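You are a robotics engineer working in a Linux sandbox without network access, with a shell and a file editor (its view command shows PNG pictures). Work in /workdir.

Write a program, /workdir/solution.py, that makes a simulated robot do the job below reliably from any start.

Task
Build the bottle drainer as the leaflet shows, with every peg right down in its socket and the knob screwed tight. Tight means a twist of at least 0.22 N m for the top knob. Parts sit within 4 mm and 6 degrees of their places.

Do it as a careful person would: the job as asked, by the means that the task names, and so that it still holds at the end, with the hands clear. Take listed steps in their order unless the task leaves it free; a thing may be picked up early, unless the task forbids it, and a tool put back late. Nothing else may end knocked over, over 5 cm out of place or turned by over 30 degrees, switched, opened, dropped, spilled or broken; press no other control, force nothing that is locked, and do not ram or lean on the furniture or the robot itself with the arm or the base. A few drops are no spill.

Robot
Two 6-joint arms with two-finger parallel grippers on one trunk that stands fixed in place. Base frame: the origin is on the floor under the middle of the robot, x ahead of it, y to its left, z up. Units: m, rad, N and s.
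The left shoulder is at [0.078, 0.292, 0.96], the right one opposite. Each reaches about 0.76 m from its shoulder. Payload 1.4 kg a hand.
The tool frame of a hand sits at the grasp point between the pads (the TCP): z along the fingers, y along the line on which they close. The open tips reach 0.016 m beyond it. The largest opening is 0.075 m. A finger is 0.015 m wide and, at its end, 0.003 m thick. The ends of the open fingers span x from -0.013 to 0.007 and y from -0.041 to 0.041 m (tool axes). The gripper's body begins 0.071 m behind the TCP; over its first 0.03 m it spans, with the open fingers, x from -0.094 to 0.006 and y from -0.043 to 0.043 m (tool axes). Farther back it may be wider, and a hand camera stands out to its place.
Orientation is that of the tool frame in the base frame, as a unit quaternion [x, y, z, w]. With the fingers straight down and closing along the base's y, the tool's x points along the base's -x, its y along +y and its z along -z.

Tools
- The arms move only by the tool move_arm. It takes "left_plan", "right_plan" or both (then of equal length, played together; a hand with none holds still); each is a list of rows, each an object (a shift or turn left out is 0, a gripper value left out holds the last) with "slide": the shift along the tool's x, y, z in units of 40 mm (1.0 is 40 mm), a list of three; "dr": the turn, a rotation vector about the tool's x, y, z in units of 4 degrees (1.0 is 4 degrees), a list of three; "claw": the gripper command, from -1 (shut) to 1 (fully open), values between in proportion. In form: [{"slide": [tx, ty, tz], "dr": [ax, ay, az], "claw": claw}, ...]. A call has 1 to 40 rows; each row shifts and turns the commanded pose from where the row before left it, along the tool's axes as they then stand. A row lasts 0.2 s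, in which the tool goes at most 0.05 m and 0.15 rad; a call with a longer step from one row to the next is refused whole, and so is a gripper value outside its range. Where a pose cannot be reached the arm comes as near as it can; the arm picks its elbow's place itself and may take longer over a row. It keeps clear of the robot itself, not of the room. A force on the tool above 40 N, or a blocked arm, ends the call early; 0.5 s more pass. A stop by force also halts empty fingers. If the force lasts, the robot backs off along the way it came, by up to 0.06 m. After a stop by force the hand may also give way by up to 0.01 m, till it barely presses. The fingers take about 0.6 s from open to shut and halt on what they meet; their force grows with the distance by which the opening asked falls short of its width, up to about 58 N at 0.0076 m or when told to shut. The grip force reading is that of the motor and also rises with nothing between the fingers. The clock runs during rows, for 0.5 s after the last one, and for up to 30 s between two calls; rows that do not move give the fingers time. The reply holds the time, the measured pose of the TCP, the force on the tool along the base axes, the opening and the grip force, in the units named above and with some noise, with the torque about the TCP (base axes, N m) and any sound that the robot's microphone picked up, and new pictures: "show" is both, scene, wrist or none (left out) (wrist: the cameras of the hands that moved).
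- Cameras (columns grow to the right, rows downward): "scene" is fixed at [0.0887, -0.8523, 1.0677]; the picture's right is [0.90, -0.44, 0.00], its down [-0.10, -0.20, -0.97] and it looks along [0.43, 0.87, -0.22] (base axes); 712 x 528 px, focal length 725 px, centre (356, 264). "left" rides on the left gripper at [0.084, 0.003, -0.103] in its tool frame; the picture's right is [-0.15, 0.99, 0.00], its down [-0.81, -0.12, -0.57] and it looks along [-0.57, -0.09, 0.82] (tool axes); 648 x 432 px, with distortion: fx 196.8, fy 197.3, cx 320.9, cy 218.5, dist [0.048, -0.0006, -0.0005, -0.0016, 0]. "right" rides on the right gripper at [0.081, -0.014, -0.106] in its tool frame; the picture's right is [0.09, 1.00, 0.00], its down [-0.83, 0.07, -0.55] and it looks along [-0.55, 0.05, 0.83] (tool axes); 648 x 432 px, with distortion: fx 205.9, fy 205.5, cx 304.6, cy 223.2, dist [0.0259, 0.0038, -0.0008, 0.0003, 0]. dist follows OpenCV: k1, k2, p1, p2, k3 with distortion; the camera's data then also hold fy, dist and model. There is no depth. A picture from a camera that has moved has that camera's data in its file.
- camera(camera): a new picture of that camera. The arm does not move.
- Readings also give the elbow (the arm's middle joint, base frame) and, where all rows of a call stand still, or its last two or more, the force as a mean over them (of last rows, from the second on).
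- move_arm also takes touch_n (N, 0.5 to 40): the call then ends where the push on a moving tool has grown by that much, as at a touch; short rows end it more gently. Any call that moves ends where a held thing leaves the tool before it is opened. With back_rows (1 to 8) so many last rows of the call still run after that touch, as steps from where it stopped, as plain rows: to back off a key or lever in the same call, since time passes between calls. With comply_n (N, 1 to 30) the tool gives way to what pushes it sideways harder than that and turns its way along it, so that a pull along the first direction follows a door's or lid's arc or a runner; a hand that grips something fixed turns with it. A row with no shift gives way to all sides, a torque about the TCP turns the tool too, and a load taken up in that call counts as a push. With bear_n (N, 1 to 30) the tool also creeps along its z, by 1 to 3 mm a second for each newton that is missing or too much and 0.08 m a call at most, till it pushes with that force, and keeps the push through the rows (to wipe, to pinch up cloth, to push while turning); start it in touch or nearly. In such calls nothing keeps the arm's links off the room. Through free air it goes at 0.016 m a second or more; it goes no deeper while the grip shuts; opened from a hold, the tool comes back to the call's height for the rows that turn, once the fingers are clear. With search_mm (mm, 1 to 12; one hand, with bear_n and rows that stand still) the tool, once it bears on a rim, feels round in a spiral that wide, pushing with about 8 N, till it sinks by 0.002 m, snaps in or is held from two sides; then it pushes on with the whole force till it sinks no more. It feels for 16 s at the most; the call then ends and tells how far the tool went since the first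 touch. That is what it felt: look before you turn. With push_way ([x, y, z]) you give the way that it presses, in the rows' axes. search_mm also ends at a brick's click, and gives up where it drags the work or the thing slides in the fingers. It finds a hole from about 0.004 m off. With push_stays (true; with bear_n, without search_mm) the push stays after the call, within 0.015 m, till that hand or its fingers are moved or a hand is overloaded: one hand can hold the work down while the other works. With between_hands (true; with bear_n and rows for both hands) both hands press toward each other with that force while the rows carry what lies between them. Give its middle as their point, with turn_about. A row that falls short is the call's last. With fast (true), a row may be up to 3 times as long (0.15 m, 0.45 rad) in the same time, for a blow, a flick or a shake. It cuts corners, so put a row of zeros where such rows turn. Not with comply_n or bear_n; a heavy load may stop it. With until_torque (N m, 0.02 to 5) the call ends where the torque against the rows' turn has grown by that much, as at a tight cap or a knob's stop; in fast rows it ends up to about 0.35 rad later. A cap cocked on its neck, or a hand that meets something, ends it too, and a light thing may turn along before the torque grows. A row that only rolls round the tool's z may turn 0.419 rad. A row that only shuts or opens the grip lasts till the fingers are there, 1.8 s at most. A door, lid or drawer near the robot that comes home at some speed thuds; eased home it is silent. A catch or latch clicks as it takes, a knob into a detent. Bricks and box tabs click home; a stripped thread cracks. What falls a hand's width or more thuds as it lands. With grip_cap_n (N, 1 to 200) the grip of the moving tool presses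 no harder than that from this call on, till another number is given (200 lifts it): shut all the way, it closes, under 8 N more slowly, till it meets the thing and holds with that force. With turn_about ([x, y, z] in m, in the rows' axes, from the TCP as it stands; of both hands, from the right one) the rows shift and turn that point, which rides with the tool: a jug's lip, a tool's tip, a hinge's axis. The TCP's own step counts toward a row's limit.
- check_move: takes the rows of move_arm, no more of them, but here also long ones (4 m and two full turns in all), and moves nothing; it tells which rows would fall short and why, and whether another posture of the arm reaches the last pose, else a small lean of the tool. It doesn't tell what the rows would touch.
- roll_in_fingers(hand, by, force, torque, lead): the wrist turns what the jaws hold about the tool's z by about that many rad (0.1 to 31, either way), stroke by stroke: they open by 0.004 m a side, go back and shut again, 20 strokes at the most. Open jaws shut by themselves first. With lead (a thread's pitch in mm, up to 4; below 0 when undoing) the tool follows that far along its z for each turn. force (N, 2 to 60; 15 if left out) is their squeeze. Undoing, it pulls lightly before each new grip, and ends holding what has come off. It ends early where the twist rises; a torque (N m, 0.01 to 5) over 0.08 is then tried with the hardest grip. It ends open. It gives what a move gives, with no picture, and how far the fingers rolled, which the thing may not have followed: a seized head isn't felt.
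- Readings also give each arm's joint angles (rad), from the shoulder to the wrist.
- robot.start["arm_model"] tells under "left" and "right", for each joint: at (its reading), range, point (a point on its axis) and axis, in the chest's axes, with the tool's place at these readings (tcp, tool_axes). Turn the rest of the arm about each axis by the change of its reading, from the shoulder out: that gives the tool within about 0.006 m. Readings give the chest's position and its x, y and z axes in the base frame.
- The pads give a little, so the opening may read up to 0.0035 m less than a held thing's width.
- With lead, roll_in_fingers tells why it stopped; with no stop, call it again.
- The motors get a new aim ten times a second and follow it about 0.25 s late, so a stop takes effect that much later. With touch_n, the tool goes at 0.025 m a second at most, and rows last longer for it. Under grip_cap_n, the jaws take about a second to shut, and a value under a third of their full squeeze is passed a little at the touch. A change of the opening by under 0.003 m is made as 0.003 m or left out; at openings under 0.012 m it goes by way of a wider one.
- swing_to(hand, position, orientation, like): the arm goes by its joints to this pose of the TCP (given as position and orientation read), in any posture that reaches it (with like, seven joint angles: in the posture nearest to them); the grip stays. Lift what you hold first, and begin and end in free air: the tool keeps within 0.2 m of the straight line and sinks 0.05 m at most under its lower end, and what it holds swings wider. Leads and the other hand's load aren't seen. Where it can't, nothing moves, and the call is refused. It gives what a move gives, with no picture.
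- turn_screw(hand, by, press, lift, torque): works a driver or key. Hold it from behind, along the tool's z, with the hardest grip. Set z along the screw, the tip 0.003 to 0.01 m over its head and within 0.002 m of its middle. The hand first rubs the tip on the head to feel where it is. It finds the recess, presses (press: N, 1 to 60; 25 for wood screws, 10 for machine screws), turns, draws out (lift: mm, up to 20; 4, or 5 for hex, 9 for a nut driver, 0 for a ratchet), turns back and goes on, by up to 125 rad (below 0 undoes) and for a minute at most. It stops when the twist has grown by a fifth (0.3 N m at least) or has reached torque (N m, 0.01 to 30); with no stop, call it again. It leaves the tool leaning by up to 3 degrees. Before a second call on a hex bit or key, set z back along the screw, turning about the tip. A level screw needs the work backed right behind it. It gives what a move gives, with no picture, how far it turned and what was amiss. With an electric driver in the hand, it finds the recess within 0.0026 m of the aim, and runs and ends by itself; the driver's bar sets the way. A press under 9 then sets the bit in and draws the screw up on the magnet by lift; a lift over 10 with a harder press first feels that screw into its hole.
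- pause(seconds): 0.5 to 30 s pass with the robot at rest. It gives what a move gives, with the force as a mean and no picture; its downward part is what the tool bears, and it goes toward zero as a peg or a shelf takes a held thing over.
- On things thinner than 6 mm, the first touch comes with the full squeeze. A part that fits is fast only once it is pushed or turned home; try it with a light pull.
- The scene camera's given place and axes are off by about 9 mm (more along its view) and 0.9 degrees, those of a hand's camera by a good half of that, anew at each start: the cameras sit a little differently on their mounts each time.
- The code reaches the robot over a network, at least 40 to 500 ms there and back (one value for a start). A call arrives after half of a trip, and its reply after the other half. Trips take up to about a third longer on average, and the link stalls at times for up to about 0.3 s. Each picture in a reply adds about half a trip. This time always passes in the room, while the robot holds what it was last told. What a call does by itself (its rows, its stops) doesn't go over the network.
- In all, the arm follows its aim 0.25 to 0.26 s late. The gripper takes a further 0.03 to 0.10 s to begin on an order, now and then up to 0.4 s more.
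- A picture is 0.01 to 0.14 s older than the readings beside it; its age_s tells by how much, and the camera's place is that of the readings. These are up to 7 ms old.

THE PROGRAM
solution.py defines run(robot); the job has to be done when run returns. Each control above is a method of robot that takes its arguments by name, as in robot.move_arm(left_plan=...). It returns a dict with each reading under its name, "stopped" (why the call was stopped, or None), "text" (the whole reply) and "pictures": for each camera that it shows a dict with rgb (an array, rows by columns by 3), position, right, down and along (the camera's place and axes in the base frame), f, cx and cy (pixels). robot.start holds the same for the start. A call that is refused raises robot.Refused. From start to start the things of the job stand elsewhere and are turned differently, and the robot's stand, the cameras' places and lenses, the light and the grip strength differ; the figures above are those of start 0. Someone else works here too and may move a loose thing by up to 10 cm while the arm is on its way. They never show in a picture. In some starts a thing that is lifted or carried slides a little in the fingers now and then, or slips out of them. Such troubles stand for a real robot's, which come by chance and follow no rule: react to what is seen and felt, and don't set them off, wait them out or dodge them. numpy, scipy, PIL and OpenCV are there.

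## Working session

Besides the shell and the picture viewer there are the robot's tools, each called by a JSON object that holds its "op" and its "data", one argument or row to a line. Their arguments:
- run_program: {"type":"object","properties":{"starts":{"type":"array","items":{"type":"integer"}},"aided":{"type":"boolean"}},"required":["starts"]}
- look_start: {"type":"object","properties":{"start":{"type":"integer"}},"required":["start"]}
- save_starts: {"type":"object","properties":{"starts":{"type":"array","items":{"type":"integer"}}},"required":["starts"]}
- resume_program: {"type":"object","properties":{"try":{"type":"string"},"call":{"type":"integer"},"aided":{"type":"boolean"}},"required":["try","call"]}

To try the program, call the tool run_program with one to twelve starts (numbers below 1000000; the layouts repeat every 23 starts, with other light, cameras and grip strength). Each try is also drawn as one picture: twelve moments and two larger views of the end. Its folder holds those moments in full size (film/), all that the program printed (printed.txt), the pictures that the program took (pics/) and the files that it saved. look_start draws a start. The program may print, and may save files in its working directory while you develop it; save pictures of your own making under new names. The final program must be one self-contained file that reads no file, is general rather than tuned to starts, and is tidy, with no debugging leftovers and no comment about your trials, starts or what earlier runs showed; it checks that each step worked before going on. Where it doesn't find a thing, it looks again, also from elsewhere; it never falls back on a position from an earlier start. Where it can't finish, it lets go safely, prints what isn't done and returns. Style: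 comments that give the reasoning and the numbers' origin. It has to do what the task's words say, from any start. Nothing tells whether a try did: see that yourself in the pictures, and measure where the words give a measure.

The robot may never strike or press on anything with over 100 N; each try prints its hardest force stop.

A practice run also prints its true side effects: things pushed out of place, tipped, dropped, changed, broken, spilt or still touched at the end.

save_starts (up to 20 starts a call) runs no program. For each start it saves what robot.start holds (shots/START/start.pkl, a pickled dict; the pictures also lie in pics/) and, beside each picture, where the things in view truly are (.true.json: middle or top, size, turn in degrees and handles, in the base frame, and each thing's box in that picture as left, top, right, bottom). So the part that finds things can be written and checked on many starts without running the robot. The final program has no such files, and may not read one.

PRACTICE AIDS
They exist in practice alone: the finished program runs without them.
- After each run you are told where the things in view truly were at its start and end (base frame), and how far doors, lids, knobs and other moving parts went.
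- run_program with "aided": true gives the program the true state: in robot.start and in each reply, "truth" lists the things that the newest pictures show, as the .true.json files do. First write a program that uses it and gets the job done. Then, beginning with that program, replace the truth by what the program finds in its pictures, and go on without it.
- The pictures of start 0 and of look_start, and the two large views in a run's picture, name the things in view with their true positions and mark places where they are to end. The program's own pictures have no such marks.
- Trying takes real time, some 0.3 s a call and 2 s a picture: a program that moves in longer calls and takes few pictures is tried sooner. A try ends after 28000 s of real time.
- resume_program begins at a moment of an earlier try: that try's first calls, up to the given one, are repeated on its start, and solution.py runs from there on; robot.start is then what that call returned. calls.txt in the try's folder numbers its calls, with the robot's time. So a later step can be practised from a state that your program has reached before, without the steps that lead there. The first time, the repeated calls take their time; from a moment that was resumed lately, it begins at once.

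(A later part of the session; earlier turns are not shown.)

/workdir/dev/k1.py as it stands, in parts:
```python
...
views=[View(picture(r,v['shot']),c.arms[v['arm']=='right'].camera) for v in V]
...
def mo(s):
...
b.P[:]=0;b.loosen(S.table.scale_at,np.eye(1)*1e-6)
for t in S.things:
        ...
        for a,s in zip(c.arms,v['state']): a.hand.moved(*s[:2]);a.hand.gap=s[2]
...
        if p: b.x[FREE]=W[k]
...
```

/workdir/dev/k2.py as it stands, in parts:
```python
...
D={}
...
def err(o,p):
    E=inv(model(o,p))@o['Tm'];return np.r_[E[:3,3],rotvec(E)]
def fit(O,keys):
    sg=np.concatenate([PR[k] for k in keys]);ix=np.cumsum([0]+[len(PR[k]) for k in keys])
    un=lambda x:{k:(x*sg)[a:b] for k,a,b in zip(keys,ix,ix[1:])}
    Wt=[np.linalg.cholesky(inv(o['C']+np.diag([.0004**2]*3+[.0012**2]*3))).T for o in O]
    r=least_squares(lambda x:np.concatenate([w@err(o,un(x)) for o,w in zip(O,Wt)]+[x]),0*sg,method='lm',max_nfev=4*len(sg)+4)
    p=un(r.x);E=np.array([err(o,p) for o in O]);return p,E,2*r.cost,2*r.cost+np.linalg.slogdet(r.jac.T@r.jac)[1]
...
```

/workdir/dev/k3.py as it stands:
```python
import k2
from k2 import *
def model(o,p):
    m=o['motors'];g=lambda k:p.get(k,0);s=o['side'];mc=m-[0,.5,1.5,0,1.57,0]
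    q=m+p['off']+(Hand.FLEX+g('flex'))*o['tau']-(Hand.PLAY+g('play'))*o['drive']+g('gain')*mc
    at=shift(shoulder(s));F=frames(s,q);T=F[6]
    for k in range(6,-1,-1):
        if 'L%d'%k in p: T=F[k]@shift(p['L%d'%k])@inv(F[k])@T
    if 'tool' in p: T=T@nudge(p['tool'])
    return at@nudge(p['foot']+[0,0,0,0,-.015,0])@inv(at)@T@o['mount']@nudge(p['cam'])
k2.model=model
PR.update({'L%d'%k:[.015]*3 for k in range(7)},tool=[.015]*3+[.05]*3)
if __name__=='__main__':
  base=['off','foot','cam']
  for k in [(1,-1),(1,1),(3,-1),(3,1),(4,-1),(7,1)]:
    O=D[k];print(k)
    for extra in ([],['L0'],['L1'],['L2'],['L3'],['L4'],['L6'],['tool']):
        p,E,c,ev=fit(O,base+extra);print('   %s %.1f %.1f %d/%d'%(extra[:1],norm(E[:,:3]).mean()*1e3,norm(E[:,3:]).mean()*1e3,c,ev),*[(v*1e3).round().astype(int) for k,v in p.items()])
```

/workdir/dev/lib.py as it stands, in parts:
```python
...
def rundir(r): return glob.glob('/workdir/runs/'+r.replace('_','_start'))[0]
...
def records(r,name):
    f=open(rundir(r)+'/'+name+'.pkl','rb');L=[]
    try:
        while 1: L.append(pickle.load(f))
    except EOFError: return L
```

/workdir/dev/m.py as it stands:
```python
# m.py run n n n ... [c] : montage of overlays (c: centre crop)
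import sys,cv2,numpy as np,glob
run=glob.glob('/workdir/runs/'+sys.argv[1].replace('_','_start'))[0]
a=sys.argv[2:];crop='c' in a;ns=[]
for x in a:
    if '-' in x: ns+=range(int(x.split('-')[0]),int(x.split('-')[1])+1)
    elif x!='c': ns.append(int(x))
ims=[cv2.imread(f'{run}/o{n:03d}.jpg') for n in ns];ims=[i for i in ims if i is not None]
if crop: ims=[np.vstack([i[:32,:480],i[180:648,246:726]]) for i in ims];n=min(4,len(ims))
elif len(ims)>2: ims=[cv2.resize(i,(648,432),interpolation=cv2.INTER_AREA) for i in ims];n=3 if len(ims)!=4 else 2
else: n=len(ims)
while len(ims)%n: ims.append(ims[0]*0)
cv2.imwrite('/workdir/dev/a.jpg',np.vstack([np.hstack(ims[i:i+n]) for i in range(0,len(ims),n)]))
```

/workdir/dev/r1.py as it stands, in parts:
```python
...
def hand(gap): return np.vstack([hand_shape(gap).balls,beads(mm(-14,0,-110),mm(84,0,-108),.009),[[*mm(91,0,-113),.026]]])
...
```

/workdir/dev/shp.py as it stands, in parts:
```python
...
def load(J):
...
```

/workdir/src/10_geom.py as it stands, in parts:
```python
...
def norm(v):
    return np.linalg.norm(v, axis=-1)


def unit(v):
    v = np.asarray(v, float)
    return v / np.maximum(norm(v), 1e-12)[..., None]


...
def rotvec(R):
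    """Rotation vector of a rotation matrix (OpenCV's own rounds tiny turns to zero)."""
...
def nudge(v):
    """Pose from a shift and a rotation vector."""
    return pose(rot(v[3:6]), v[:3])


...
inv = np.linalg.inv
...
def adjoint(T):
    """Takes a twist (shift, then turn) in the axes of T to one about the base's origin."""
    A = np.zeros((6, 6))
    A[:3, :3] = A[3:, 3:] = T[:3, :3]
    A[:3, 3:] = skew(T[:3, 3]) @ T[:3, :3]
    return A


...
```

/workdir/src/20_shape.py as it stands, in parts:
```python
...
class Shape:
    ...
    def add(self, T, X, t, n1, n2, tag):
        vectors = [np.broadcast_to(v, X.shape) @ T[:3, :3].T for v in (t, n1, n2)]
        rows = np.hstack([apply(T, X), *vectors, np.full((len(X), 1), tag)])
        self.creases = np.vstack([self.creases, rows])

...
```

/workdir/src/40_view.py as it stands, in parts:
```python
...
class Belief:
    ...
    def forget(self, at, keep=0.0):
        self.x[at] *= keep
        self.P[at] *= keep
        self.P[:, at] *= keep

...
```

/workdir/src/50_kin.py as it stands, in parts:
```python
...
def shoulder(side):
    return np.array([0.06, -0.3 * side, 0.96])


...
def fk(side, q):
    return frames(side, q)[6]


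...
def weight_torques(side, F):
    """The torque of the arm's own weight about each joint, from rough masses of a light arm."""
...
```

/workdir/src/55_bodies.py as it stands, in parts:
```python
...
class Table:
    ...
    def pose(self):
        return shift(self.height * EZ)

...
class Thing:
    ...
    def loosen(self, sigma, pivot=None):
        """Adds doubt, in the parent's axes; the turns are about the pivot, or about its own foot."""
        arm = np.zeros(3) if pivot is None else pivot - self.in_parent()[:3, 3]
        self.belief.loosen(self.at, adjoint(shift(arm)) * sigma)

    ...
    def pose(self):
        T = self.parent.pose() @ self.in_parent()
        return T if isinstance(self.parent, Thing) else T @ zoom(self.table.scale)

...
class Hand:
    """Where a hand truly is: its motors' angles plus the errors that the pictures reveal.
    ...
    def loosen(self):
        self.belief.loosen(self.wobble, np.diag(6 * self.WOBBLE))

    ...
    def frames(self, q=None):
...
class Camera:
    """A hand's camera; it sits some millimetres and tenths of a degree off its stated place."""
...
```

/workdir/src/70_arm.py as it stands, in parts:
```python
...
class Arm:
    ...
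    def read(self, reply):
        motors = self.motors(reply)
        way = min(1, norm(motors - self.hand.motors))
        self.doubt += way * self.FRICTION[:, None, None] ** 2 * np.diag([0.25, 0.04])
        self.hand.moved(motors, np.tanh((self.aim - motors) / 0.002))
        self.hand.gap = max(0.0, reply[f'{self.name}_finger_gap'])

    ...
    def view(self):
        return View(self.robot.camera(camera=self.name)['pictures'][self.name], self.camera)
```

```bash
cd /workdir/dev && python - <<'E'
s=open('k1.py').read()
s=s.replace("        if p: b.x[h.wobble]=W[k]\n","""        if p: b.x[h.wobble]=W[k]
        else:
            E=inv(view.camera.pose())@v['T'];b.x[h.wobble]=np.r_[E[:3,3],rotvec(E)]
""").replace("h=view.camera.hand;b.forget(h.wobble);b.loosen(h.wobble,np.diag(Hand.WOBBLE))","h=view.camera.hand;b.forget(FREE);b.loosen(FREE,np.diag([.006]*3+[.02]*3))").replace("b.x[h.wobble]","b.x[FREE]")
s=s.replace("Hand.WOBBLE=Hand.WOBBLE*0+[.02,.03,.04,.04,.03,.03]\n","""FREE=b.add([0]*6);Hand.WOBBLE=Hand.WOBBLE*0;p0=Camera.pose;m0=Camera.motion
for a in c.arms: b.forget(a.hand.wobble)
Camera.pose=lambda s:p0(s)@nudge(b.x[FREE])
def mo(s):
    M=m0(s);M[:6,FREE]=adjoint(s.pose());return M
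Camera.motion=mo
""")
open('k1.py','w').write(s)
E
export OMP_NUM_THREADS=1; printf '%s\n' 1 3 4 5 6 7 | xargs -P2 -I{} python k1.py 014_{} | cut -c1-30,95-
cat > k5.py <<'E'
from k3 import *
for k,O in D.items():
    p,E,c,ev=fit([o for o in O if o['motors'][2]>1.2],['off','foot','cam']);print(k,'%.1f %.1f %d'%(norm(E[:,:3]).mean()*1e3,norm(E[:,3:]).mean()*1e3,c),*[(v*1e3).round().astype(int) for k,v in p.items()])
    for o in sorted(O,key=lambda o:o['motors'][2]):
      if o['motors'][2]<1.2:
        e=err(o,p);R=o['Tm'][:3,:3];F=frames(k[1],o['motors']);u=unit((F[3]-F[1])[:3,3]);w=R@e[3:];d=R@e[:3]+np.cross(w,F[3][:3,3]-o['Tm'][:3,3])
        print('     ',o['motors'].round(2),'foot radial %.1f res radial at J4 %.1f'%(p['foot'][:3]@u*1e3,d@u*1e3),'tcp',((R@e[:3]+np.cross(w,F[6][:3,3]-o['Tm'][:3,3]))@F[0][:3,:3]*1e3).round(1),(w@F[0][:3,:3]*1e3).round(0),round(o['score'],2))
E
python k5.py
```

```text
014_3 gauge 0.9993 0.03 res [0scores 0.63
014_1 gauge 0.9961 0.53 res [0scores 0.56
014_4 gauge 1.0012 0.4 res [0.cores 0.57
014_5 gauge 1.0019 -0.1 res [0scores 0.46
014_6 gauge 0.9991 0.02 res [0scores 0.51
014_7 gauge 0.9999 0.2 res [0.cores 0.58
(1, -1) 1.0 3.4 137 [ -8   9  -5 -28 -30 -34] [-8  0 -1  2 -7  0] [ 6 -3 -4 -2  3  0]
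      [-0.13  1.26  0.5   1.34  0.92 -1.15] foot radial -7.7 res radial at J4 0.7 tcp [-0.1 -1.7 -2.7] [ 2.  5. -3.] 0.6
      [ 0.28  1.3   0.75  0.2   1.1  -0.63] foot radial -7.4 res radial at J4 -0.6 tcp [-0.6 -0.4 -0.1] [-2.  0.  1.] 0.65
      [1.09 1.2  0.86 0.68 2.63 1.09] foot radial -3.4 res radial at J4 -1.1 tcp [-0.6  0.3 -0.2] [ 3. -3.  1.] 0.64
      [ 0.95  0.75  1.06  1.18  1.71 -0.56] foot radial -4.3 res radial at J4 -0.4 tcp [-0.7 -0.6 -0.2] [-1.  1.  1.] 0.64
(1, 1) 0.8 3.1 141 [17  2 18 61 36 52] [19 -2 -4 -2 -9  0] [  0  -1   3 -10   1   2]
      [-0.12  1.04  0.51  1.31  1.36 -0.47] foot radial 16.1 res radial at J4 -13.0 tcp [-14.5 -20.4  -6.8] [ -2.  15. -39.] 0.69
      [1.04 1.25 0.64 0.91 2.09 0.82] foot radial 7.4 res radial at J4 -2.1 tcp [-1.5  0.3  0.1] [ 0. -2.  4.] 0.66
      [-0.21  0.63  0.74  1.36  1.62  0.16] foot radial 12.1 res radial at J4 -4.7 tcp [-4.9 -6.  -2.9] [  1.   4. -11.] 0.72
(3, -1) 0.9 2.6 90 [  1   6   6 -68   4 -25] [-14  -1   2   1  -6   0] [ 2  6  0  5 -2 -2]
      [0.53 1.24 0.43 1.22 1.63 0.  ] foot radial -10.9 res radial at J4 5.4 tcp [ 5.  -3.  -6.1] [ -7.   9. -11.] 0.78
      [-0.39  0.86  0.61  1.49  1.03 -0.66] foot radial -10.5 res radial at J4 2.1 tcp [ 2.3 -3.5 -3.2] [ 3.  6. -7.] 0.66
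      [ 0.36  1.11  1.03  0.29  0.49 -0.72] foot radial -12.7 res radial at J4 -1.3 tcp [-0.8  0.1  0.9] [ 4. -4. -1.] 0.7
      [1.13 0.66 1.16 1.05 2.44 0.88] foot radial -3.7 res radial at J4 -0.7 tcp [-0.4  0.2 -0.4] [3. 0. 1.] 0.73
(3, 1) 0.6 2.4 89 [ -1   5  -9  45   2 -24] [ 9  2 -3 -3  3  0] [ 6  7  2 -7  4  0]
      [0.79 0.95 0.46 1.2  1.91 0.89] foot radial 5.1 res radial at J4 -2.4 tcp [-2.1 -0.   0.1] [-2. -2.  0.] 0.75
      [0.48 0.7  0.64 1.4  1.57 0.04] foot radial 5.0 res radial at J4 -0.9 tcp [-0.9  0.   0.3] [ 0. -2.  2.] 0.69
      [-0.2   0.66  0.71  1.4   1.65  0.24] foot radial 4.8 res radial at J4 -0.2 tcp [-0.6 -1.2 -0.2] [ 2.  2. -0.] 0.72
      [ 0.18  0.98  0.84  1.27  1.48 -0.73] foot radial 8.0 res radial at J4 -1.0 tcp [-0.4  0.   0.3] [ 3. -3.  1.] 0.76
      [-0.62  0.45  1.17  1.25  0.89 -1.15] foot radial 3.3 res radial at J4 0.8 tcp [ 0.4 -0.1  0.9] [-1. -1. -0.] 0.66
(4, -1) 1.0 2.9 133 [ -9   7  -7 -52  -5 -55] [-14  -5   2   1   1   0] [ 1  3  1 -2 -4 -4]
      [-0.2   1.16  0.43  1.22  0.98 -0.82] foot radial -13.3 res radial at J4 8.0 tcp [ 8.3 -0.2 -5.9] [ 1.  7. -4.] 0.63
      [0.81 1.22 0.64 1.35 1.64 0.86] foot radial -5.9 res radial at J4 -0.3 tcp [ 0.1  0.8 -0.4] [ 1. -2.  1.] 0.81
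      [-0.21  0.67  0.8   1.39  1.65  0.25] foot radial -10.8 res radial at J4 -0.6 tcp [ 0.2  1.  -0.8] [-2. -1. -5.] 0.67
      [ 0.87  0.76  1.    1.38  1.29 -0.76] foot radial -4.2 res radial at J4 -0.3 tcp [ 0.  -0.3 -0.3] [ 2. -1.  2.] 0.68
(4, 1) 0.8 2.9 106 [  5  -4   7  10  13 -15] [ 5  1 -2  3  1  0] [-3  4  4 -5  4  4]
      [0.8  0.9  0.5  1.23 1.89 0.71] foot radial 2.5 res radial at J4 -1.3 tcp [-0.8  0.2 -0.5] [ 2. -1. -1.] 0.7
      [-0.37  0.88  0.61  1.42  1.04 -0.4 ] foot radial 2.7 res radial at J4 -1.7 tcp [-1.1 -0.8 -1. ] [ 1. -1. -0.] 0.65
      [0.47 0.71 0.67 1.4  1.57 0.04] foot radial 2.6 res radial at J4 -0.5 tcp [-0.5  1.4 -0.4] [0. 0. 0.] 0.64
      [-0.17  1.15  0.92  0.3   0.51 -0.62] foot radial 4.6 res radial at J4 -0.1 tcp [ 0.2 -0.6 -0.1] [ 2. -2.  1.] 0.57
(5, -1) 0.9 2.5 88 [ -4   7   4  14 -17  -2] [ 4  1  0  1 -4  0] [ 3 -5  0 -1  2  0]
      [ 0.35  1.03  0.45  1.12  1.59 -0.65] foot radial 3.0 res radial at J4 -2.1 tcp [-1.2  0.4 -0.2] [-0. -4.  0.] 0.66
      [0.46 0.79 0.53 1.46 1.58 0.02] foot radial 2.4 res radial at J4 0.0 tcp [ 0.1 -0.2  0. ] [ 1. -0.  0.] 0.6
      [-0.2   0.7   0.66  1.42  1.66  0.2 ] foot radial 3.0 res radial at J4 -10.4 tcp [-5.2  3.  -4. ] [-14. -18.   4.] 0.61
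      [1.19 1.1  0.89 0.86 2.72 1.09] foot radial 0.6 res radial at J4 0.0 tcp [ 0.4  0.8 -0. ] [ 2. -2. -0.] 0.62
      [-0.29  0.57  1.1   1.45  1.4  -0.09] foot radial 3.2 res radial at J4 0.6 tcp [ 1.1 -0.5  1.2] [ 2. -6. -1.] 0.62
(5, 1) 1.0 2.7 129 [ -5  12   1  -9 -16 -57] [ -1   1  -1  -1 -11   0] [  5   1 -10   5  -4  -7]
      [-0.09  1.36  0.46  0.8   0.54 -0.79] foot radial -1.7 res radial at J4 0.5 tcp [ 0.3  0.2 -1.4] [4. 1. 1.] 0.66
      [0.81 1.11 0.65 1.43 1.64 0.85] foot radial -0.3 res radial at J4 -0.4 tcp [ 0.7 -0.5 -0.2] [-2. -4. -2.] 0.79
      [-0.2   0.72  0.66  1.43  1.66  0.28] foot radial -2.1 res radial at J4 -3.8 tcp [-2.2  1.1 -1.5] [-3. -5. -7.] 0.65
      [-0.06  0.77  1.04  1.41  1.34 -1.03] foot radial -1.9 res radial at J4 0.3 tcp [ 1.  -0.7 -0.5] [ 2. -2. -1.] 0.7
(6, -1) 0.9 2.1 95 [  3   6   2  25  11 -40] [ 6 -2 -3 -1 -6  0] [-4 -3  2 -4  7  7]
      [ 0.91  1.08  0.42  1.38  1.68 -0.11] foot radial 3.6 res radial at J4 -2.3 tcp [-1.4 -0.1 -1.2] [ 2. -2.  1.] 0.71
      [-0.21  0.7   0.69  1.4   1.64  0.24] foot radial 2.4 res radial at J4 0.2 tcp [0.1 0.  0.3] [ 1. -0.  1.] 0.7
      [-0.25  1.02  0.71  1.42  1.46 -0.5 ] foot radial 4.0 res radial at J4 0.1 tcp [1.  0.6 0.4] [-0. -4. -2.] 0.73
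      [-0.47  1.06  0.84  0.82  0.48 -1.08] foot radial 3.6 res radial at J4 0.1 tcp [ 0.1 -0.3 -0.1] [-2.  1.  1.] 0.59
(6, 1) 0.9 2.8 107 [  2  -4   6  -2   4 -12] [ 2  0 -1  0  2  0] [-5 -2 -4  7 -2  2]
      [ 0.26  1.02  0.44  1.42  1.69 -0.18] foot radial 0.9 res radial at J4 -0.7 tcp [-0.4 -0.2  0.2] [ 1. -2. -1.] 0.63
      [1.08 1.18 0.72 1.35 2.35 1.31] foot radial 0.8 res radial at J4 -0.3 tcp [ 0.1 -0.7  0.6] [ 1. -2. -0.] 0.68
      [0.76 1.11 0.87 0.28 1.97 0.31] foot radial 1.2 res radial at J4 -0.4 tcp [-0.1 -1.1  0.4] [ 1. -2.  2.] 0.64
      [ 0.09  0.87  1.16  1.2   0.5  -1.49] foot radial 1.2 res radial at J4 -1.1 tcp [ 0.3  0.6 -0.4] [ 2. -5. -3.] 0.58
(7, -1) 1.0 3.4 102 [ -3  10   0  -5  -7 -19] [-1 -1 -1  0 -8  0] [-7  0  0 -1 -2  2]
      [ 0.09  0.84  0.49  1.23  1.73 -0.2 ] foot radial -1.8 res radial at J4 0.5 tcp [ 0.4 -0.5  0.4] [ 0. -0. -0.] 0.64
      [0.99 1.21 0.53 1.06 2.74 1.13] foot radial -0.3 res radial at J4 1.1 tcp [ 0.8  0.4 -0.2] [-2.  1.  1.] 0.7
      [ 0.71  1.18  0.85  0.5   1.12 -0.81] foot radial -0.6 res radial at J4 -0.3 tcp [-0.6  0.   0.4] [-3.  1. -2.] 0.65
      [-0.45  0.56  1.07  1.26  0.79 -0.34] foot radial -2.0 res radial at J4 1.5 tcp [0.6 0.5 1.2] [3. 1. 1.] 0.61
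      [0.7  1.05 1.2  0.19 2.46 0.74] foot radial -0.6 res radial at J4 0.8 tcp [ 0.7  0.2 -0.4] [3. 0. 1.] 0.69
(7, 1) 0.7 2.1 76 [  9   9  13  15  31 -29] [  8   3  -2   2 -13   0] [ 3 -1  2 -1  2  0]
      [1.22 1.05 0.48 1.49 2.63 1.31] foot radial 4.5 res radial at J4 -1.3 tcp [-1.3 -0.  -0.4] [-3.  2.  1.] 0.72
      [0.56 1.08 0.54 0.91 1.53 0.61] foot radial 7.5 res radial at J4 -3.5 tcp [-3.2 -2.3 -2. ] [ 3.  1. -3.] 0.76
      [-0.69  1.23  0.62  1.51  0.35 -1.67] foot radial 4.2 res radial at J4 -0.8 tcp [-0.6  1.2  0.1] [ 1. -2.  1.] 0.64
      [0.45 0.74 0.63 1.4  1.53 0.04] foot radial 5.9 res radial at J4 -0.5 tcp [-0.8  0.4  0.2] [1. 0. 1.] 0.69
      [-0.28  1.17  0.65  1.27  1.35 -0.42] foot radial 6.7 res radial at J4 -1.7 tcp [-1.5  0.3 -0.3] [-0. -1.  1.] 0.73
      [-0.21  0.67  0.73  1.38  1.64  0.25] foot radial 4.8 res radial at J4 -1.8 tcp [-1.  -0.2 -1.4] [ 2. -1. -2.] 0.7
      [1.03 1.08 0.94 0.5  2.51 0.82] foot radial 6.5 res radial at J4 -0.2 tcp [-0.6 -0.3  0.6] [-1.  1. -1.] 0.67
      [ 0.28  0.87  1.19 -0.    1.55  0.03] foot radial 8.2 res radial at J4 -0.3 tcp [ 0.6 -0.6 -0.1] [  1.  -4. -25.] 0.81
```

```bash
cd /workdir/dev && cat > k6.py <<'E'
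from lib import *
for r,h,s in(('014_1','right',1),('013_1','right',1),('014_3','left',-1),('014_4','left',-1)):
    last=None
    for n,x in records(r,'calls'):
        if h+'_position' in x:
            q=np.delete(x[h+'_joint angles'],2)
            if q[2]<.85 and (last is None or norm(q-last)>.01):
                T=fk(s,q);last=q
                print(r,np.array(x[h+'_joint angles']),((T[:3,3]-x[h+'_position'])*1e3).round(1),(rotvec(T[:3,:3]@Rotation.from_quat(x[h+'_orientation']).as_matrix().T)*1e3).round(),(np.array(x[h+'_elbow'])-frames(s,q)[2][:3,3])*1e3,x['stopped'])
E
python k6.py; cd ..; python dev/m.py 014_1 17 38
```

```text
014_1 [-0.215  0.63   0.     0.745  1.358  1.616  0.162] [-0.1 -0.3 -0.2] [-1. -0. -0.] [-0.393  0.65  -0.219] None
014_1 [-0.124  1.042  0.     0.511  1.306  1.36  -0.468] [-0.2 -0.3  0.1] [-0. -1. -0.] [-0.138 -0.334 -0.087] None
014_1 [1.045 1.25  0.    0.639 0.909 2.087 0.819] [-0.2  0.2  0.1] [-0. -1.  0.] [ 0.419 -0.19  -0.245] None
013_1 [-0.211  0.634  0.     0.738  1.368  1.621  0.162] [-0.   0.2 -0.2] [1. 0. 1.] [-0.374  0.142  0.405] None
013_1 [ 0.063  1.292  0.     0.714  0.12   0.939 -0.459] [ 0.2  0.2 -0.2] [ 1. -1.  1.] [-0.363 -0.238  0.348] None
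013_1 [ 0.084  1.405  0.     0.663  0.068  0.92  -0.464] [-0.1  0.7  0.3] [ 0. -1. -0.] [-0.391 -0.524  0.43 ] None
013_1 [ 0.093  1.485  0.     0.438  0.23   0.887 -0.508] [0.3 0.2 0.3] [-1. -1.  0.] [ 0.094 -0.384  0.478] None
013_1 [ 0.077  1.497  0.     0.497  0.148  0.873 -0.489] [0.  0.5 0.5] [-1. -2.  1.] [-0.442  0.209 -0.565] None
013_1 [ 0.073  1.477  0.     0.482  0.216  0.885 -0.499] [ 0.1 -0.8 -0.4] [ 1. -1. -2.] [-0.186  0.371  0.374] None
013_1 [ 0.075  1.51   0.     0.426  0.215  0.89  -0.503] [-0.3  0.3 -0.4] [2. 0. 0.] [ 0.385 -0.143 -0.14 ] None
013_1 [ 0.07   1.478  0.     0.494  0.218  0.885 -0.497] [ 0.1 -0.5  0.5] [ 0.  1. -2.] [-0.071  0.316 -0.463] None
013_1 [ 0.079  1.511  0.     0.435  0.213  0.883 -0.499] [-0.7  0.8 -0.6] [1. 2. 1.] [ 0.256 -0.475  0.323] None
013_1 [ 0.08   1.508  0.     0.452  0.199  0.885 -0.503] [-0.2  0.3 -0.5] [-1. -0.  1.] [0.427 0.146 0.233] None
013_1 [ 0.079  1.44   0.     0.49   0.304  0.892 -0.503] [-0.1  0.5  0.1] [-0. -0.  2.] [ 0.234 -0.135  0.568] None
014_3 [0.525 1.236 0.    0.429 1.215 1.63  0.003] [ 0.2  0.3 -0.6] [-1.  1.  0.] [-0.068  0.098  0.156] None
014_3 [-0.394  0.855  0.     0.611  1.489  1.028 -0.66 ] [ 0.2 -0.5  0.5] [ 3. -2. -1.] [-0.511 -0.05  -0.242] None
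014_4 [-0.211  0.668  0.     0.801  1.391  1.646  0.255] [ 0.1 -0.2  0.5] [ 1. -2. -1.] [ 0.544  0.463 -0.256] None
014_4 [-0.195  1.164  0.     0.431  1.218  0.979 -0.817] [ 0.1 -0.4 -0.3] [-0. -0.  2.] [-0.682  0.445  0.543] None
014_4 [0.81  1.222 0.    0.644 1.353 1.635 0.86 ] [-0.2 -0.1  0.3] [ 0.  0. -1.] [ 0.243  0.284 -0.326] None
```

View /workdir/dev/a.jpg

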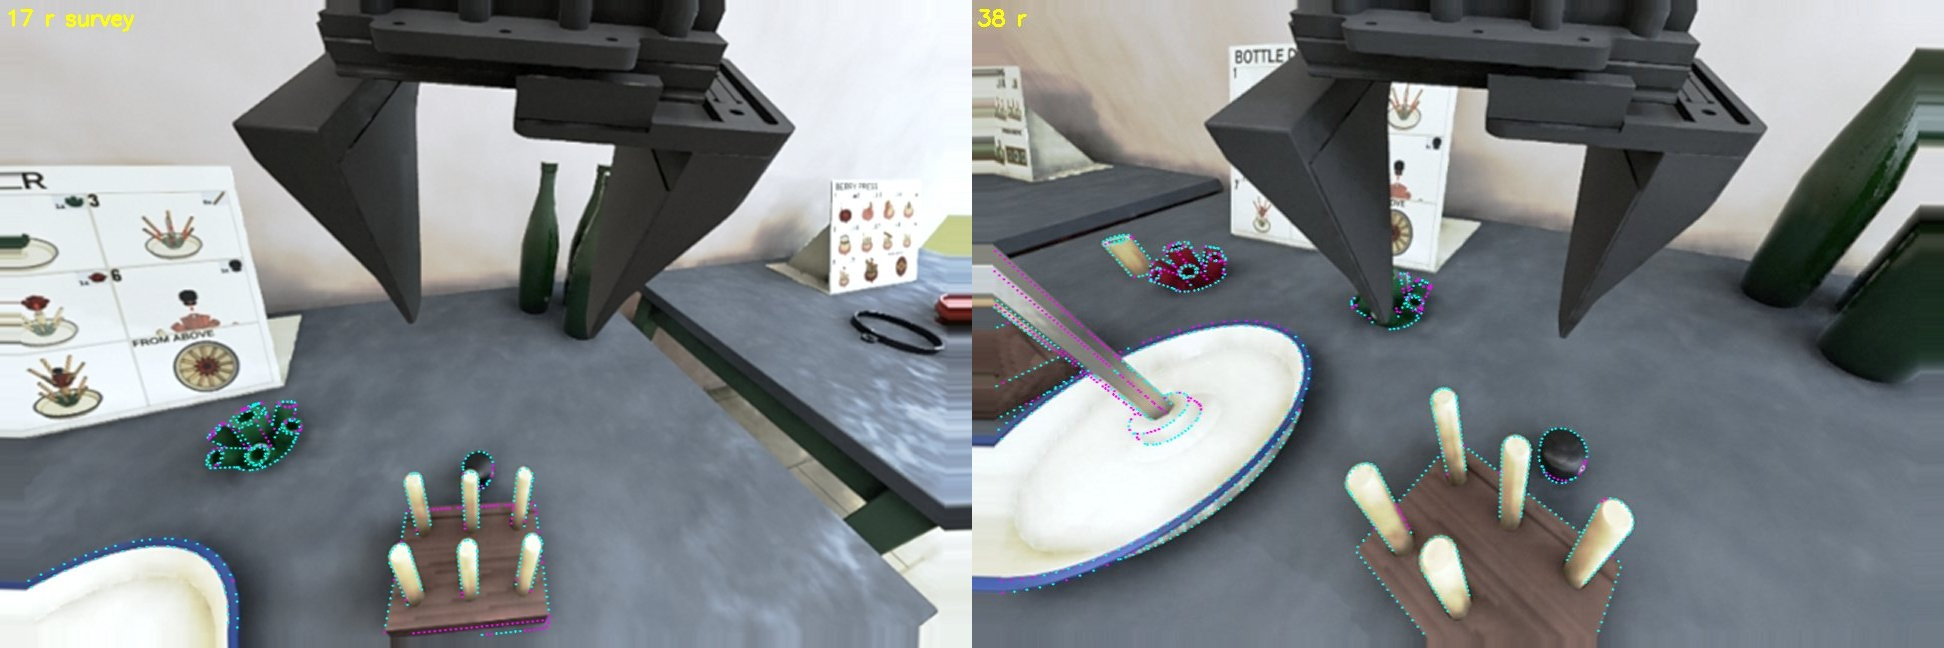

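```bash
cd /workdir/dev && cat > k7.py <<'E'
from lib import *
def alltruth(s):
    th={}
    for s2 in (s,s+23):
        for f in glob.glob(f'/workdir/shots/{s2}/pics/000_*.true.json'):
            for t in json.load(open(f))['things']: th.setdefault((t['name'],s2),t)
    return th
for s in range(23):
    th=alltruth(s);out=[]
    for n in ('drip dish','green hub','red hub','wooden spacer','top knob'):
        r=[min(norm(np.array(t['centre'][:2])-shoulder(k)[:2]) for k in(1,-1)) for (m,_),t in th.items() if m==n]
        out.append('%s %s'%(n.split()[0][:3],'/'.join('%.3f'%x for x in r)))
    print(s,'  '.join(out))
m=pickle.load(open('../shots/0/start.pkl','rb'))['arm_model']['right'];print(m['range'])
E
python k7.py
```

```text
0 dri 0.522/0.522  gre 0.603/0.603  red 0.339/0.339  woo 0.676/0.676  top 
1 dri 0.508/0.508  gre 0.690/0.690  red 0.661/0.661  woo 0.635/0.635  top 
2 dri 0.576/0.576  gre 0.586/0.586  red 0.600/0.600  woo 0.663/0.663  top 
3 dri 0.452/0.452  gre 0.490/0.490  red 0.635/0.635  woo 0.561/0.561  top 
4 dri 0.535/0.535  gre 0.580/0.580  red 0.422/0.422  woo 0.495/0.495  top 
5 dri 0.514/0.514  gre 0.603/0.603  red 0.573/0.573  woo 0.449/0.449  top 
6 dri 0.532/0.532  gre 0.592/0.592  red 0.712/0.712  woo 0.348/0.348  top 
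7 dri 0.665/0.665  gre 0.634/0.634  red 0.456/0.456  woo 0.479/0.479  top 
8 dri 0.491/0.491  gre 0.679/0.679  red 0.659/0.659  woo 0.673/0.673  top 
9 dri 0.516/0.516  gre 0.603/0.603  red 0.584/0.584  woo 0.485/0.485  top 
10 dri 0.449/0.449  gre 0.631/0.631  red 0.692/0.692  woo 0.533/0.533  top 
11 dri 0.486/0.486  gre 0.504/0.504  red 0.484/0.484  woo 0.610/0.610  top 
12 dri 0.573/0.573  gre 0.585/0.585  red 0.651/0.651  woo 0.564/0.564  top 
13 dri 0.550/0.550  gre 0.624/0.624  red 0.322/0.322  woo 0.471/0.471  top 
14 dri 0.479/0.479  gre 0.580/0.580  red 0.563/0.563  woo 0.613/0.613  top 
15 dri 0.580/0.580  gre 0.586/0.586  red 0.490/0.490  woo 0.566/0.566  top 
16 dri 0.617/0.617  gre 0.629/0.629  red 0.647/0.647  woo 0.560/0.560  top 
17 dri 0.507  gre 0.418  red 0.560  woo 0.496  top 
18 dri 0.544  gre 0.566  red 0.696  woo 0.577  top 
19 dri 0.547  gre 0.645  red 0.310  woo 0.572  top 
20 dri 0.518  gre 0.348  red 0.493  woo 0.629  top 
21 dri 0.610  gre 0.538  red 0.632  woo 0.465  top 
22 dri 0.544  gre 0.320  red 0.508  woo 0.566  top 
[[-2.58309, 3.01942], [-1.53589, 2.05949], [0.0, 0.0], [0.03491, 3.05433], [-1.53589, 1.53589], [0.03491, 3.10669], [-2.05949, 2.05949]]
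```

```bash
cd /workdir/dev && cat > g1.py <<'E'
from lib import *
D={}
for r in ('014_1','014_3','014_4','014_5','014_6','014_7'):
    for l in open(rundir(r)+'/dbg.txt'):
        if l.startswith('LAG'):
            v=np.array(l.split()[1:],float);D.setdefault((r,v[0]),[]).append(np.r_[v,weight_torques(v[0],frames(v[0],v[1:7]))])
for j in range(6):
    print('J',j+1)
    for names in (['1','w'],['1','w','t'],['1','w','t','wt'],['1','w','q'],['1','w','t','wt','q']):
        C=[];R=[];dof=0;live=[]
        for k,v in D.items():
            v=np.array(v);v=v[(v[:,7+j]!=0)&(v[:,3]>.9)];w=v[:,7+j];t=v[:,26+j];q=v[:,1+j]-[0,.5,1.5,0,1.57,0][j]
            F={'1':w*0+1,'w':w,'t':t,'wt':w*abs(t),'q':q};A=np.array([F[n] for n in names]).T
            c=np.linalg.lstsq(A,v[:,13+j],rcond=1e-6)[0];C.append(c);R+=list(v[:,13+j]-A@c);dof+=len(v)-len(names);live+=list(v[:,13+j]-v[:,20+j])
        print('  ',names,'rms %.1f (live %.1f)'%(np.sqrt(np.sum(np.square(R))/dof),np.std(live)),np.mean(C,0).round(1),np.std(C,0).round(1))
E
python g1.py; grep moved ../runs/012_start*/dbg.txt | cut -d: -f2 | sed 's/  */ /g; s/\. / /g; s/-0/0/g' | cut -c1-100 | head -56
```

```text
J 1
   ['1', 'w'] rms 2.9 (live 3.3) [0.7 4.3] [1.1 1.2]
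   ['1', 'w', 't'] rms 3.0 (live 3.3) [0.7 4.3 0. ] [1.1 1.2 0. ]
   ['1', 'w', 't', 'wt'] rms 3.1 (live 3.3) [0.7 4.3 0.  0. ] [1.1 1.2 0.  0. ]
   ['1', 'w', 'q'] rms 2.8 (live 3.3) [0.6 4.1 0.6] [1.3 0.9 2. ]
   ['1', 'w', 't', 'wt', 'q'] rms 3.0 (live 3.3) [0.6 4.1 0.  0.  0.6] [1.3 0.9 0.  0.  2. ]
J 2
   ['1', 'w'] rms 5.4 (live 8.3) [ 0.9 11.4] [1.7 1. ]
   ['1', 'w', 't'] rms 5.4 (live 8.3) [ 0.7 11.4  0. ] [4.4 1.9 0.6]
   ['1', 'w', 't', 'wt'] rms 4.3 (live 8.3) [-2.1  3.7  0.1  1.1] [5.8 5.7 0.6 0.7]
   ['1', 'w', 'q'] rms 5.5 (live 8.3) [ 0.8 11.6 -0.5] [2.  1.5 2.8]
   ['1', 'w', 't', 'wt', 'q'] rms 4.2 (live 8.3) [-3.7  3.2  0.3  1.2 -0.8] [18.5  4.2  2.1  0.6 13.8]
J 3
   ['1', 'w'] rms 5.2 (live 7.5) [-1.7  9.4] [2.5 1.6]
   ['1', 'w', 't'] rms 5.2 (live 7.5) [-2.3  9.3  0.1] [7.5 1.6 1.4]
   ['1', 'w', 't', 'wt'] rms 5.2 (live 7.5) [-5.2 11.6  0.6 -0.4] [14.9 12.5  2.7  2.2]
   ['1', 'w', 'q'] rms 5.0 (live 7.5) [-2.5  9.   1.8] [3.7 1.3 4. ]
   ['1', 'w', 't', 'wt', 'q'] rms 5.0 (live 7.5) [-8.6 10.9  1.1 -0.3  2.5] [16.4 12.1  2.8  2.3  3.8]
J 4
   ['1', 'w'] rms 6.0 (live 9.6) [ 0.1 10.2] [2.5 1.1]
   ['1', 'w', 't'] rms 5.9 (live 9.6) [ 1.1 10.1 -1.4] [5.1 1.7 4.4]
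   ['1', 'w', 't', 'wt'] rms 6.0 (live 9.6) [ 1.5  8.4 -1.4  1.8] [4.8 2.9 4.2 3. ]
   ['1', 'w', 'q'] rms 5.8 (live 9.6) [-0.8  9.7  1.5] [3.8 1.7 3.1]
   ['1', 'w', 't', 'wt', 'q'] rms 5.8 (live 9.6) [ 0.   8.8 -0.6  1.2  0.9] [8.9 3.3 6.4 3.1 4. ]
J 5
   ['1', 'w'] rms 3.8 (live 4.7) [0.4 8.4] [1.  1.4]
   ['1', 'w', 't'] rms 3.7 (live 4.7) [ 0.7  7.5 -6.6] [1.2 1.8 5.1]
   ['1', 'w', 't', 'wt'] rms 3.7 (live 4.7) [ 0.6  7.2 -4.4  3.3] [ 1.2  2.  53.7 55.4]
   ['1', 'w', 'q'] rms 3.7 (live 4.7) [0.7 7.5 2.3] [1.2 1.8 1.9]
   ['1', 'w', 't', 'wt', 'q'] rms 3.7 (live 4.7) [ 0.7  7.2 -5.3 -0.5  1. ] [ 1.2  2.  55.2 53.9  7.7]
J 6
   ['1', 'w'] rms 4.1 (live 5.0) [0.6 6.5] [1.4 1.5]
   ['1', 'w', 't'] rms 4.2 (live 5.0) [ 0.6  6.5 -0. ] [1.4 1.5 0. ]
   ['1', 'w', 't', 'wt'] rms 4.4 (live 5.0) [ 0.6  6.5 -0.   0. ] [1.4 1.5 0.  0. ]
   ['1', 'w', 'q'] rms 4.0 (live 5.0) [0.6 6.1 0.8] [1.3 1.1 1.8]
   ['1', 'w', 't', 'wt', 'q'] rms 4.3 (live 5.0) [0.6 6.1 0.  0.  0.8] [1.3 1.1 0.  0.  1.8]
 [0 0 0 0 8 0.] moved [ 1 0 0 -3 5 0] lag [ 0 2 -1 4 3 -2] dp [0.4 0.4 0.7]
 [0 0 0 0 8 0.] moved [-1 0 0 0 10 0] lag [ 1 1 -2 4 1 -2] dp [0.3 0.3 0.3]
 [0 0 0 0 4 0.] moved [0 0 0 0 0 0] lag [ 1 1 -2 4 5 -2] dp [0.3 0.4 0.4]
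 [0 0 0 0 4 0.] moved [-1 0 0 0 0 -2] lag [ 1 1 -2 3 8 0] dp [0.2 0.6 0.5]
 [0 0 0 0 4 0.] moved [ 1 0 0 0 11 2] lag [ 1 1 -1 4 2 -2] dp [0.5 0.1 0.5]
 [ 0 0 0 0 -16 0.] moved [ 0 0 1 1 -5 0] lag [ 0 1 -2 2 -9 -2] dp [ 0 -1.6 0.3]
 [0 0 0 0 -4 0.] moved [ 0 0 0 0 -2 0] lag [ 1 1 -2 2 -11 -2] dp [ 0.1 -2.1 0.3]
 [0 0 0 0 -4 0.] moved [ 1 0 0 0 -7 0] lag [ 0 1 -2 3 -8 -2] dp [0.2 -1.3 0.3]
 [0 0 0 0 -4 0.] moved [0 0 0 0 0 0] lag [ 0 1 -2 3 -12 -2] dp [0.2 -2.2 0.3]
 [ 0 0 0 0 20 0.] moved [ 0 -1 0 3 3 -2] lag [ 1 1 -2 0 5 0] dp [ 0.4 0.5 0 ]
 [0 0 0 0 4 0.] moved [ 0 0 0 -5 2 0] lag [ 1 2 -2 5 7 0] dp [0.5 0.5 0.7]
 [ 0 0 0 0 -24 0.] moved [ 0 1 0 0 -12 0] lag [ 1 1 -2 5 -5 0] dp [0.6 -1.3 0.1]
 [0 0 0 8 0 0.] moved [ 0 -1 0 7 0 0] lag [ 0 1 0 1 -2 -2] dp [0.1 0.4 0.5]
 [0 0 0 8 0 0.] moved [-2 1 0 7 0 -2] lag [ 2 0 0 2 -2 0] dp [0.3 -1.4 0.3]
 [0 0 0 4 0 0.] moved [3 0 2 0 0 2] lag [-1 0 -2 5 -2 -2] dp [0.8 0.1 0 ]
 [0 0 0 4 0 0.] moved [0 0 0 5 0 0] lag [ 0 0 -2 4 -2 -2] dp [0.5 0.2 0 ]
 [0 0 0 4 0 0.] moved [0 0 0 0 0 0] lag [ 0 0 -2 9 -2 -2] dp [-1.4 0.4 0.4]
 [ 0 0 0 -16 0 0.] moved [-2 0 0 -3 0 0] lag [ 1 0 -1 -4 -2 -2] dp [ 1.2 0.5 0.9]
 [0 0 0 -4 0 0.] moved [ 2 0 0 -6 0 0] lag [-1 0 -2 -3 -2 -2] dp [0.8 0.3 1 ]
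 [0 0 0 -4 0 0.] moved [-1 0 0 0 0 0] lag [ 0 0 -1 -6 -2 -2] dp [1.6 0.2 1.3]
 [0 0 0 -4 0 0.] moved [ 0 0 0 -1 0 0] lag [-1 0 -1 -9 -2 -2] dp [2.1 0.5 1.6]
 [ 0 0 0 20 0 0.] moved [0 0 0 7 0 0] lag [-1 0 -1 4 -2 -2] dp [0.7 0 0.1]
 [0 0 0 4 0 0.] moved [-1 0 0 0 0 0] lag [ 0 0 -1 8 -2 -2] dp [-1.4 0.4 0.5]
 [ 0 0 0 -24 0 0.] moved [ 0 0 0 -6 0 0] lag [ 0 0 -1 -10 -2 -2] dp [2.4 0.4 1.7]
 [30 30 30 30 30 30.] moved [27 21 22 21 22 22] lag [4 9 7 9 8 8] dp [-3.8 -1.5 -7.7]
 [0 0 0 0 0 0.] moved [0 0 0 0 0 0] lag [4 9 7 9 8 8] dp [-3.8 -1.5 -7.7]
 [0 0 0 0 4 0.] moved [0 2 0 4 0 2] lag [ 4 8 8 5 12 6] dp [-3 0.6 -6.8]
 [0 0 0 0 4 0.] moved [0 2 0 2 7 0] lag [4 6 8 4 9 6] dp [-2.7 0.9 -5.8]
 [ 0 0 0 0 -16 0.] moved [ 0 0 0 -2 -3 4] lag [ 4 6 8 5 -4 2] dp [-2.8 -2.9 -5.4]
 [0 0 0 0 -4 0.] moved [ 0 0 0 0 -5 -2] lag [ 4 6 7 5 -3 4] dp [-2.7 -2.9 -5.5]
 [ 0 0 0 0 20 0.] moved [ 0 1 2 -1 8 0] lag [4 5 6 6 9 4] dp [-2.6 0.7 -5 ]
 [0 0 0 4 0 0.] moved [-1 0 0 2 0 0] lag [5 5 6 8 9 4] dp [-3.3 -1.3 -5.3]
 [0 0 0 4 0 0.] moved [ 2 -1 1 9 4 0] lag [3 6 6 3 5 4] dp [-2 0.8 -4.7]
 [ 0 0 0 -26 0 0.] moved [ -2 1 0 -15 -2 0] lag [ 4 5 6 -8 7 4] dp [ 0.3 0.9 -3.4]
 [0 0 0 -4 0 0.] moved [0 0 0 0 0 0] lag [ 4 5 6 -12 7 4] dp [ 1.1 0.8 -2.9]
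 [ 0 0 0 30 0 0.] moved [ 0 -1 0 15 4 0] lag [4 6 5 3 3 4] dp [-1.9 -1.8 -4.6]
 [2 0 0 0 0 0.] moved [1 0 0 0 0 2] lag [5 5 5 3 3 2] dp [-1.8 -1.9 -4.4]
 [2 0 0 0 0 0.] moved [0 0 0 0 0 0] lag [7 5 5 3 3 2] dp [-1.7 -2.6 -4.4]
 [2 0 0 0 0 0.] moved [ 1 -1 0 0 0 0] lag [7 6 5 3 3 2] dp [-1.6 -2.9 -4.7]
 [2 0 0 0 0 0.] moved [ 1 0 0 -1 0 0] lag [8 6 5 3 3 2] dp [-1.6 -3.2 -4.7]
 [2 0 0 0 0 0.] moved [ 1 1 -1 0 0 0] lag [9 5 6 4 3 2] dp [-2 -3.7 -4.7]
 [2 0 0 0 0 0.] moved [3 0 1 1 0 0] lag [7 6 5 3 3 2] dp [-1.7 -2.9 -4.5]
 [0 2 0 0 0 0.] moved [0 0 1 0 0 0] lag [7 8 5 3 3 2] dp [-1.6 -2.9 -5.2]
 [0 2 0 0 0 0.] moved [ 5 1 -1 0 3 1] lag [2 9 5 3 0 1] dp [-1.9 -1.1 -5.9]
 [0 2 0 0 0 0.] moved [0 0 0 0 0 0] lag [ 2 11 5 3 0 1] dp [-1.9 -1.2 -6.7]
 [0 2 0 0 0 0.] moved [0 0 0 0 0 0] lag [ 2 13 5 3 0 1] dp [-1.8 -1.2 -7.3]
 [0 2 0 0 0 0.] moved [-2 3 0 0 -2 0] lag [ 4 12 5 3 2 1] dp [-1.7 -1.6 -6.9]
 [0 2 0 0 0 0.] moved [ 0 2 0 0 0 -1] lag [ 4 12 4 2 2 2] dp [-1.5 -1.7 -6.8]
 [0 0 2 0 0 0.] moved [0 0 0 0 0 0] lag [ 4 12 6 2 2 2] dp [-2 -1.8 -7.5]
 [0 0 2 0 0 0.] moved [0 3 3 0 0 0] lag [4 9 6 2 2 2] dp [-1.8 -1.7 -6.1]
 [0 0 2 0 0 0.] moved [1 0 0 0 0 1] lag [3 9 8 2 2 1] dp [-2.3 -1.6 -6.8]
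 [0 0 2 0 0 0.] moved [ 0 -1 3 -1 0 0] lag [ 3 10 7 3 2 1] dp [-2.5 -1.4 -7 ]
 [0 0 2 0 0 0.] moved [0 1 5 1 0 0] lag [3 9 4 3 2 1] dp [-1.7 -1.2 -5.6]
 [0 0 2 0 0 0.] moved [ 0 1 0 2 2 -1] lag [2 9 7 1 0 2] dp [-1.9 -1.3 -5.9]
```

```bash
cd /workdir/dev && cat > g2.py <<'E'
from lib import *
FR=np.array([4.3,11.4,9.4,10.2,8.4,6.5]);P={}
for r in ('013_0','013_2','013_1','011_0','011_1','011_2'):
    try: f=open(rundir(r)+'/dbg.txt')
    except: continue
    V=[np.array(l.split()[1:],float) for l in f if l.startswith('LAG')];V=[v for v in V if len(v)>=20]
    for i,a in enumerate(V):
        for k in range(1,7):
            if i+k>=len(V): break
            b=V[i+k]
            if a[0]!=b[0] or abs(a[19]-b[19])>.003 or .02<a[19]<.0275 or a[3]<.9 or norm(a[1:7]-b[1:7])>.4: break
            if min(a[16],b[16])<-40: continue
            for j in range(6):
                if a[7+j] and b[7+j]: P.setdefault((j,k),[]).append((a[13+j]-FR[j]*a[7+j],b[13+j]-FR[j]*b[7+j]))
for j in range(6):
    print('J',j+1,' | '.join('k%d n%d sd %.1f dif %.1f r %.2f'%(k,len(P[j,k]),np.std(P[j,k]),np.std(np.diff(P[j,k]))/1.414,np.corrcoef(np.array(P[j,k]).T)[0,1]) for k in (1,2,4,6) if len(P.get((j,k),[]))>3))
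E
python g2.py; sed -n "/^P43 /,/^P45 /p" ../runs/013_start2/dbg.txt | grep LAG | cut -d' ' -f3-20
```

```text
J 1 k1 n40 sd 3.4 dif 2.4 r 0.52 | k2 n30 sd 3.6 dif 2.2 r 0.64 | k4 n17 sd 4.0 dif 2.1 r 0.74 | k6 n12 sd 4.1 dif 2.5 r 0.63
J 2 k1 n70 sd 5.1 dif 5.0 r 0.04 | k2 n53 sd 6.5 dif 2.9 r 0.80 | k4 n26 sd 6.6 dif 3.5 r 0.73 | k6 n16 sd 6.8 dif 3.3 r 0.76
J 3 k1 n49 sd 6.4 dif 4.4 r 0.53 | k2 n37 sd 7.4 dif 4.1 r 0.71 | k4 n15 sd 7.7 dif 4.6 r 0.65 | k6 n7 sd 9.4 dif 5.2 r 0.68
J 4 k1 n73 sd 6.9 dif 4.7 r 0.55 | k2 n56 sd 11.8 dif 4.6 r 0.85 | k4 n27 sd 11.0 dif 4.1 r 0.86 | k6 n16 sd 10.7 dif 4.9 r 0.79
J 5 k1 n25 sd 4.0 dif 3.4 r 0.29 | k2 n21 sd 6.3 dif 3.6 r 0.67 | k4 n9 sd 7.8 dif 4.0 r 0.74 | k6 n6 sd 7.5 dif 4.8 r 0.60
J 6 k1 n29 sd 4.3 dif 3.2 r 0.43 | k2 n22 sd 4.2 dif 3.1 r 0.47 | k4 n13 sd 4.7 dif 3.1 r 0.55 | k6 n10 sd 4.7 dif 2.8 r 0.64
0.279 0.467 1.787 0.098 1.117 0.117 1.0 1.0 -1.0 -1.0 1.0 1.0 2.3 6.4 7.6 -27.4 7.7 4.7
0.293 0.487 1.788 0.065 1.126 0.131 1.0 1.0 0.0 -1.0 1.0 1.0 -1.0 7.6 20.2 -24.7 3.6 3.3
0.278 0.467 1.795 0.089 1.117 0.115 -1.0 -1.0 0.0 1.0 -1.0 -1.0 -11.2 -23.9 17.9 5.9 -18.4 -11.0
0.287 0.487 1.789 0.059 1.122 0.133 1.0 1.0 -1.0 -1.0 0.0 1.0 3.1 7.1 7.0 -19.6 5.1 1.2
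0.277 0.461 1.796 0.089 1.119 0.122 -1.0 -1.0 0.0 1.0 -1.0 -1.0 -11.1 -22.6 16.3 5.7 -21.8 -15.4
0.29 0.489 1.787 0.07 1.121 0.126 1.0 1.0 -1.0 -1.0 0.0 1.0 0.8 4.8 8.6 -28.4 1.3 6.7
0.28 0.46 1.794 0.089 1.119 0.122 -1.0 -1.0 0.0 1.0 -1.0 -0.0 -14.0 -22.2 20.2 4.0 -23.1 -15.6
0.29 0.483 1.796 0.061 1.126 0.134 1.0 1.0 -1.0 -1.0 0.0 1.0 -0.3 8.9 1.2 -22.9 -2.3 0.1
0.272 0.462 1.793 0.093 1.11 0.115 -1.0 -1.0 -0.0 1.0 -1.0 -1.0 -8.0 -21.9 2.7 0.5 -16.0 -9.6
0.29 0.486 1.784 0.072 1.122 0.129 1.0 1.0 -0.0 -1.0 1.0 1.0 0.3 7.6 9.4 -33.8 5.9 4.2
0.274 0.461 1.799 0.093 1.115 0.12 -1.0 -1.0 1.0 1.0 -1.0 -1.0 -8.6 -21.9 12.8 -4.7 -18.7 -12.4
```

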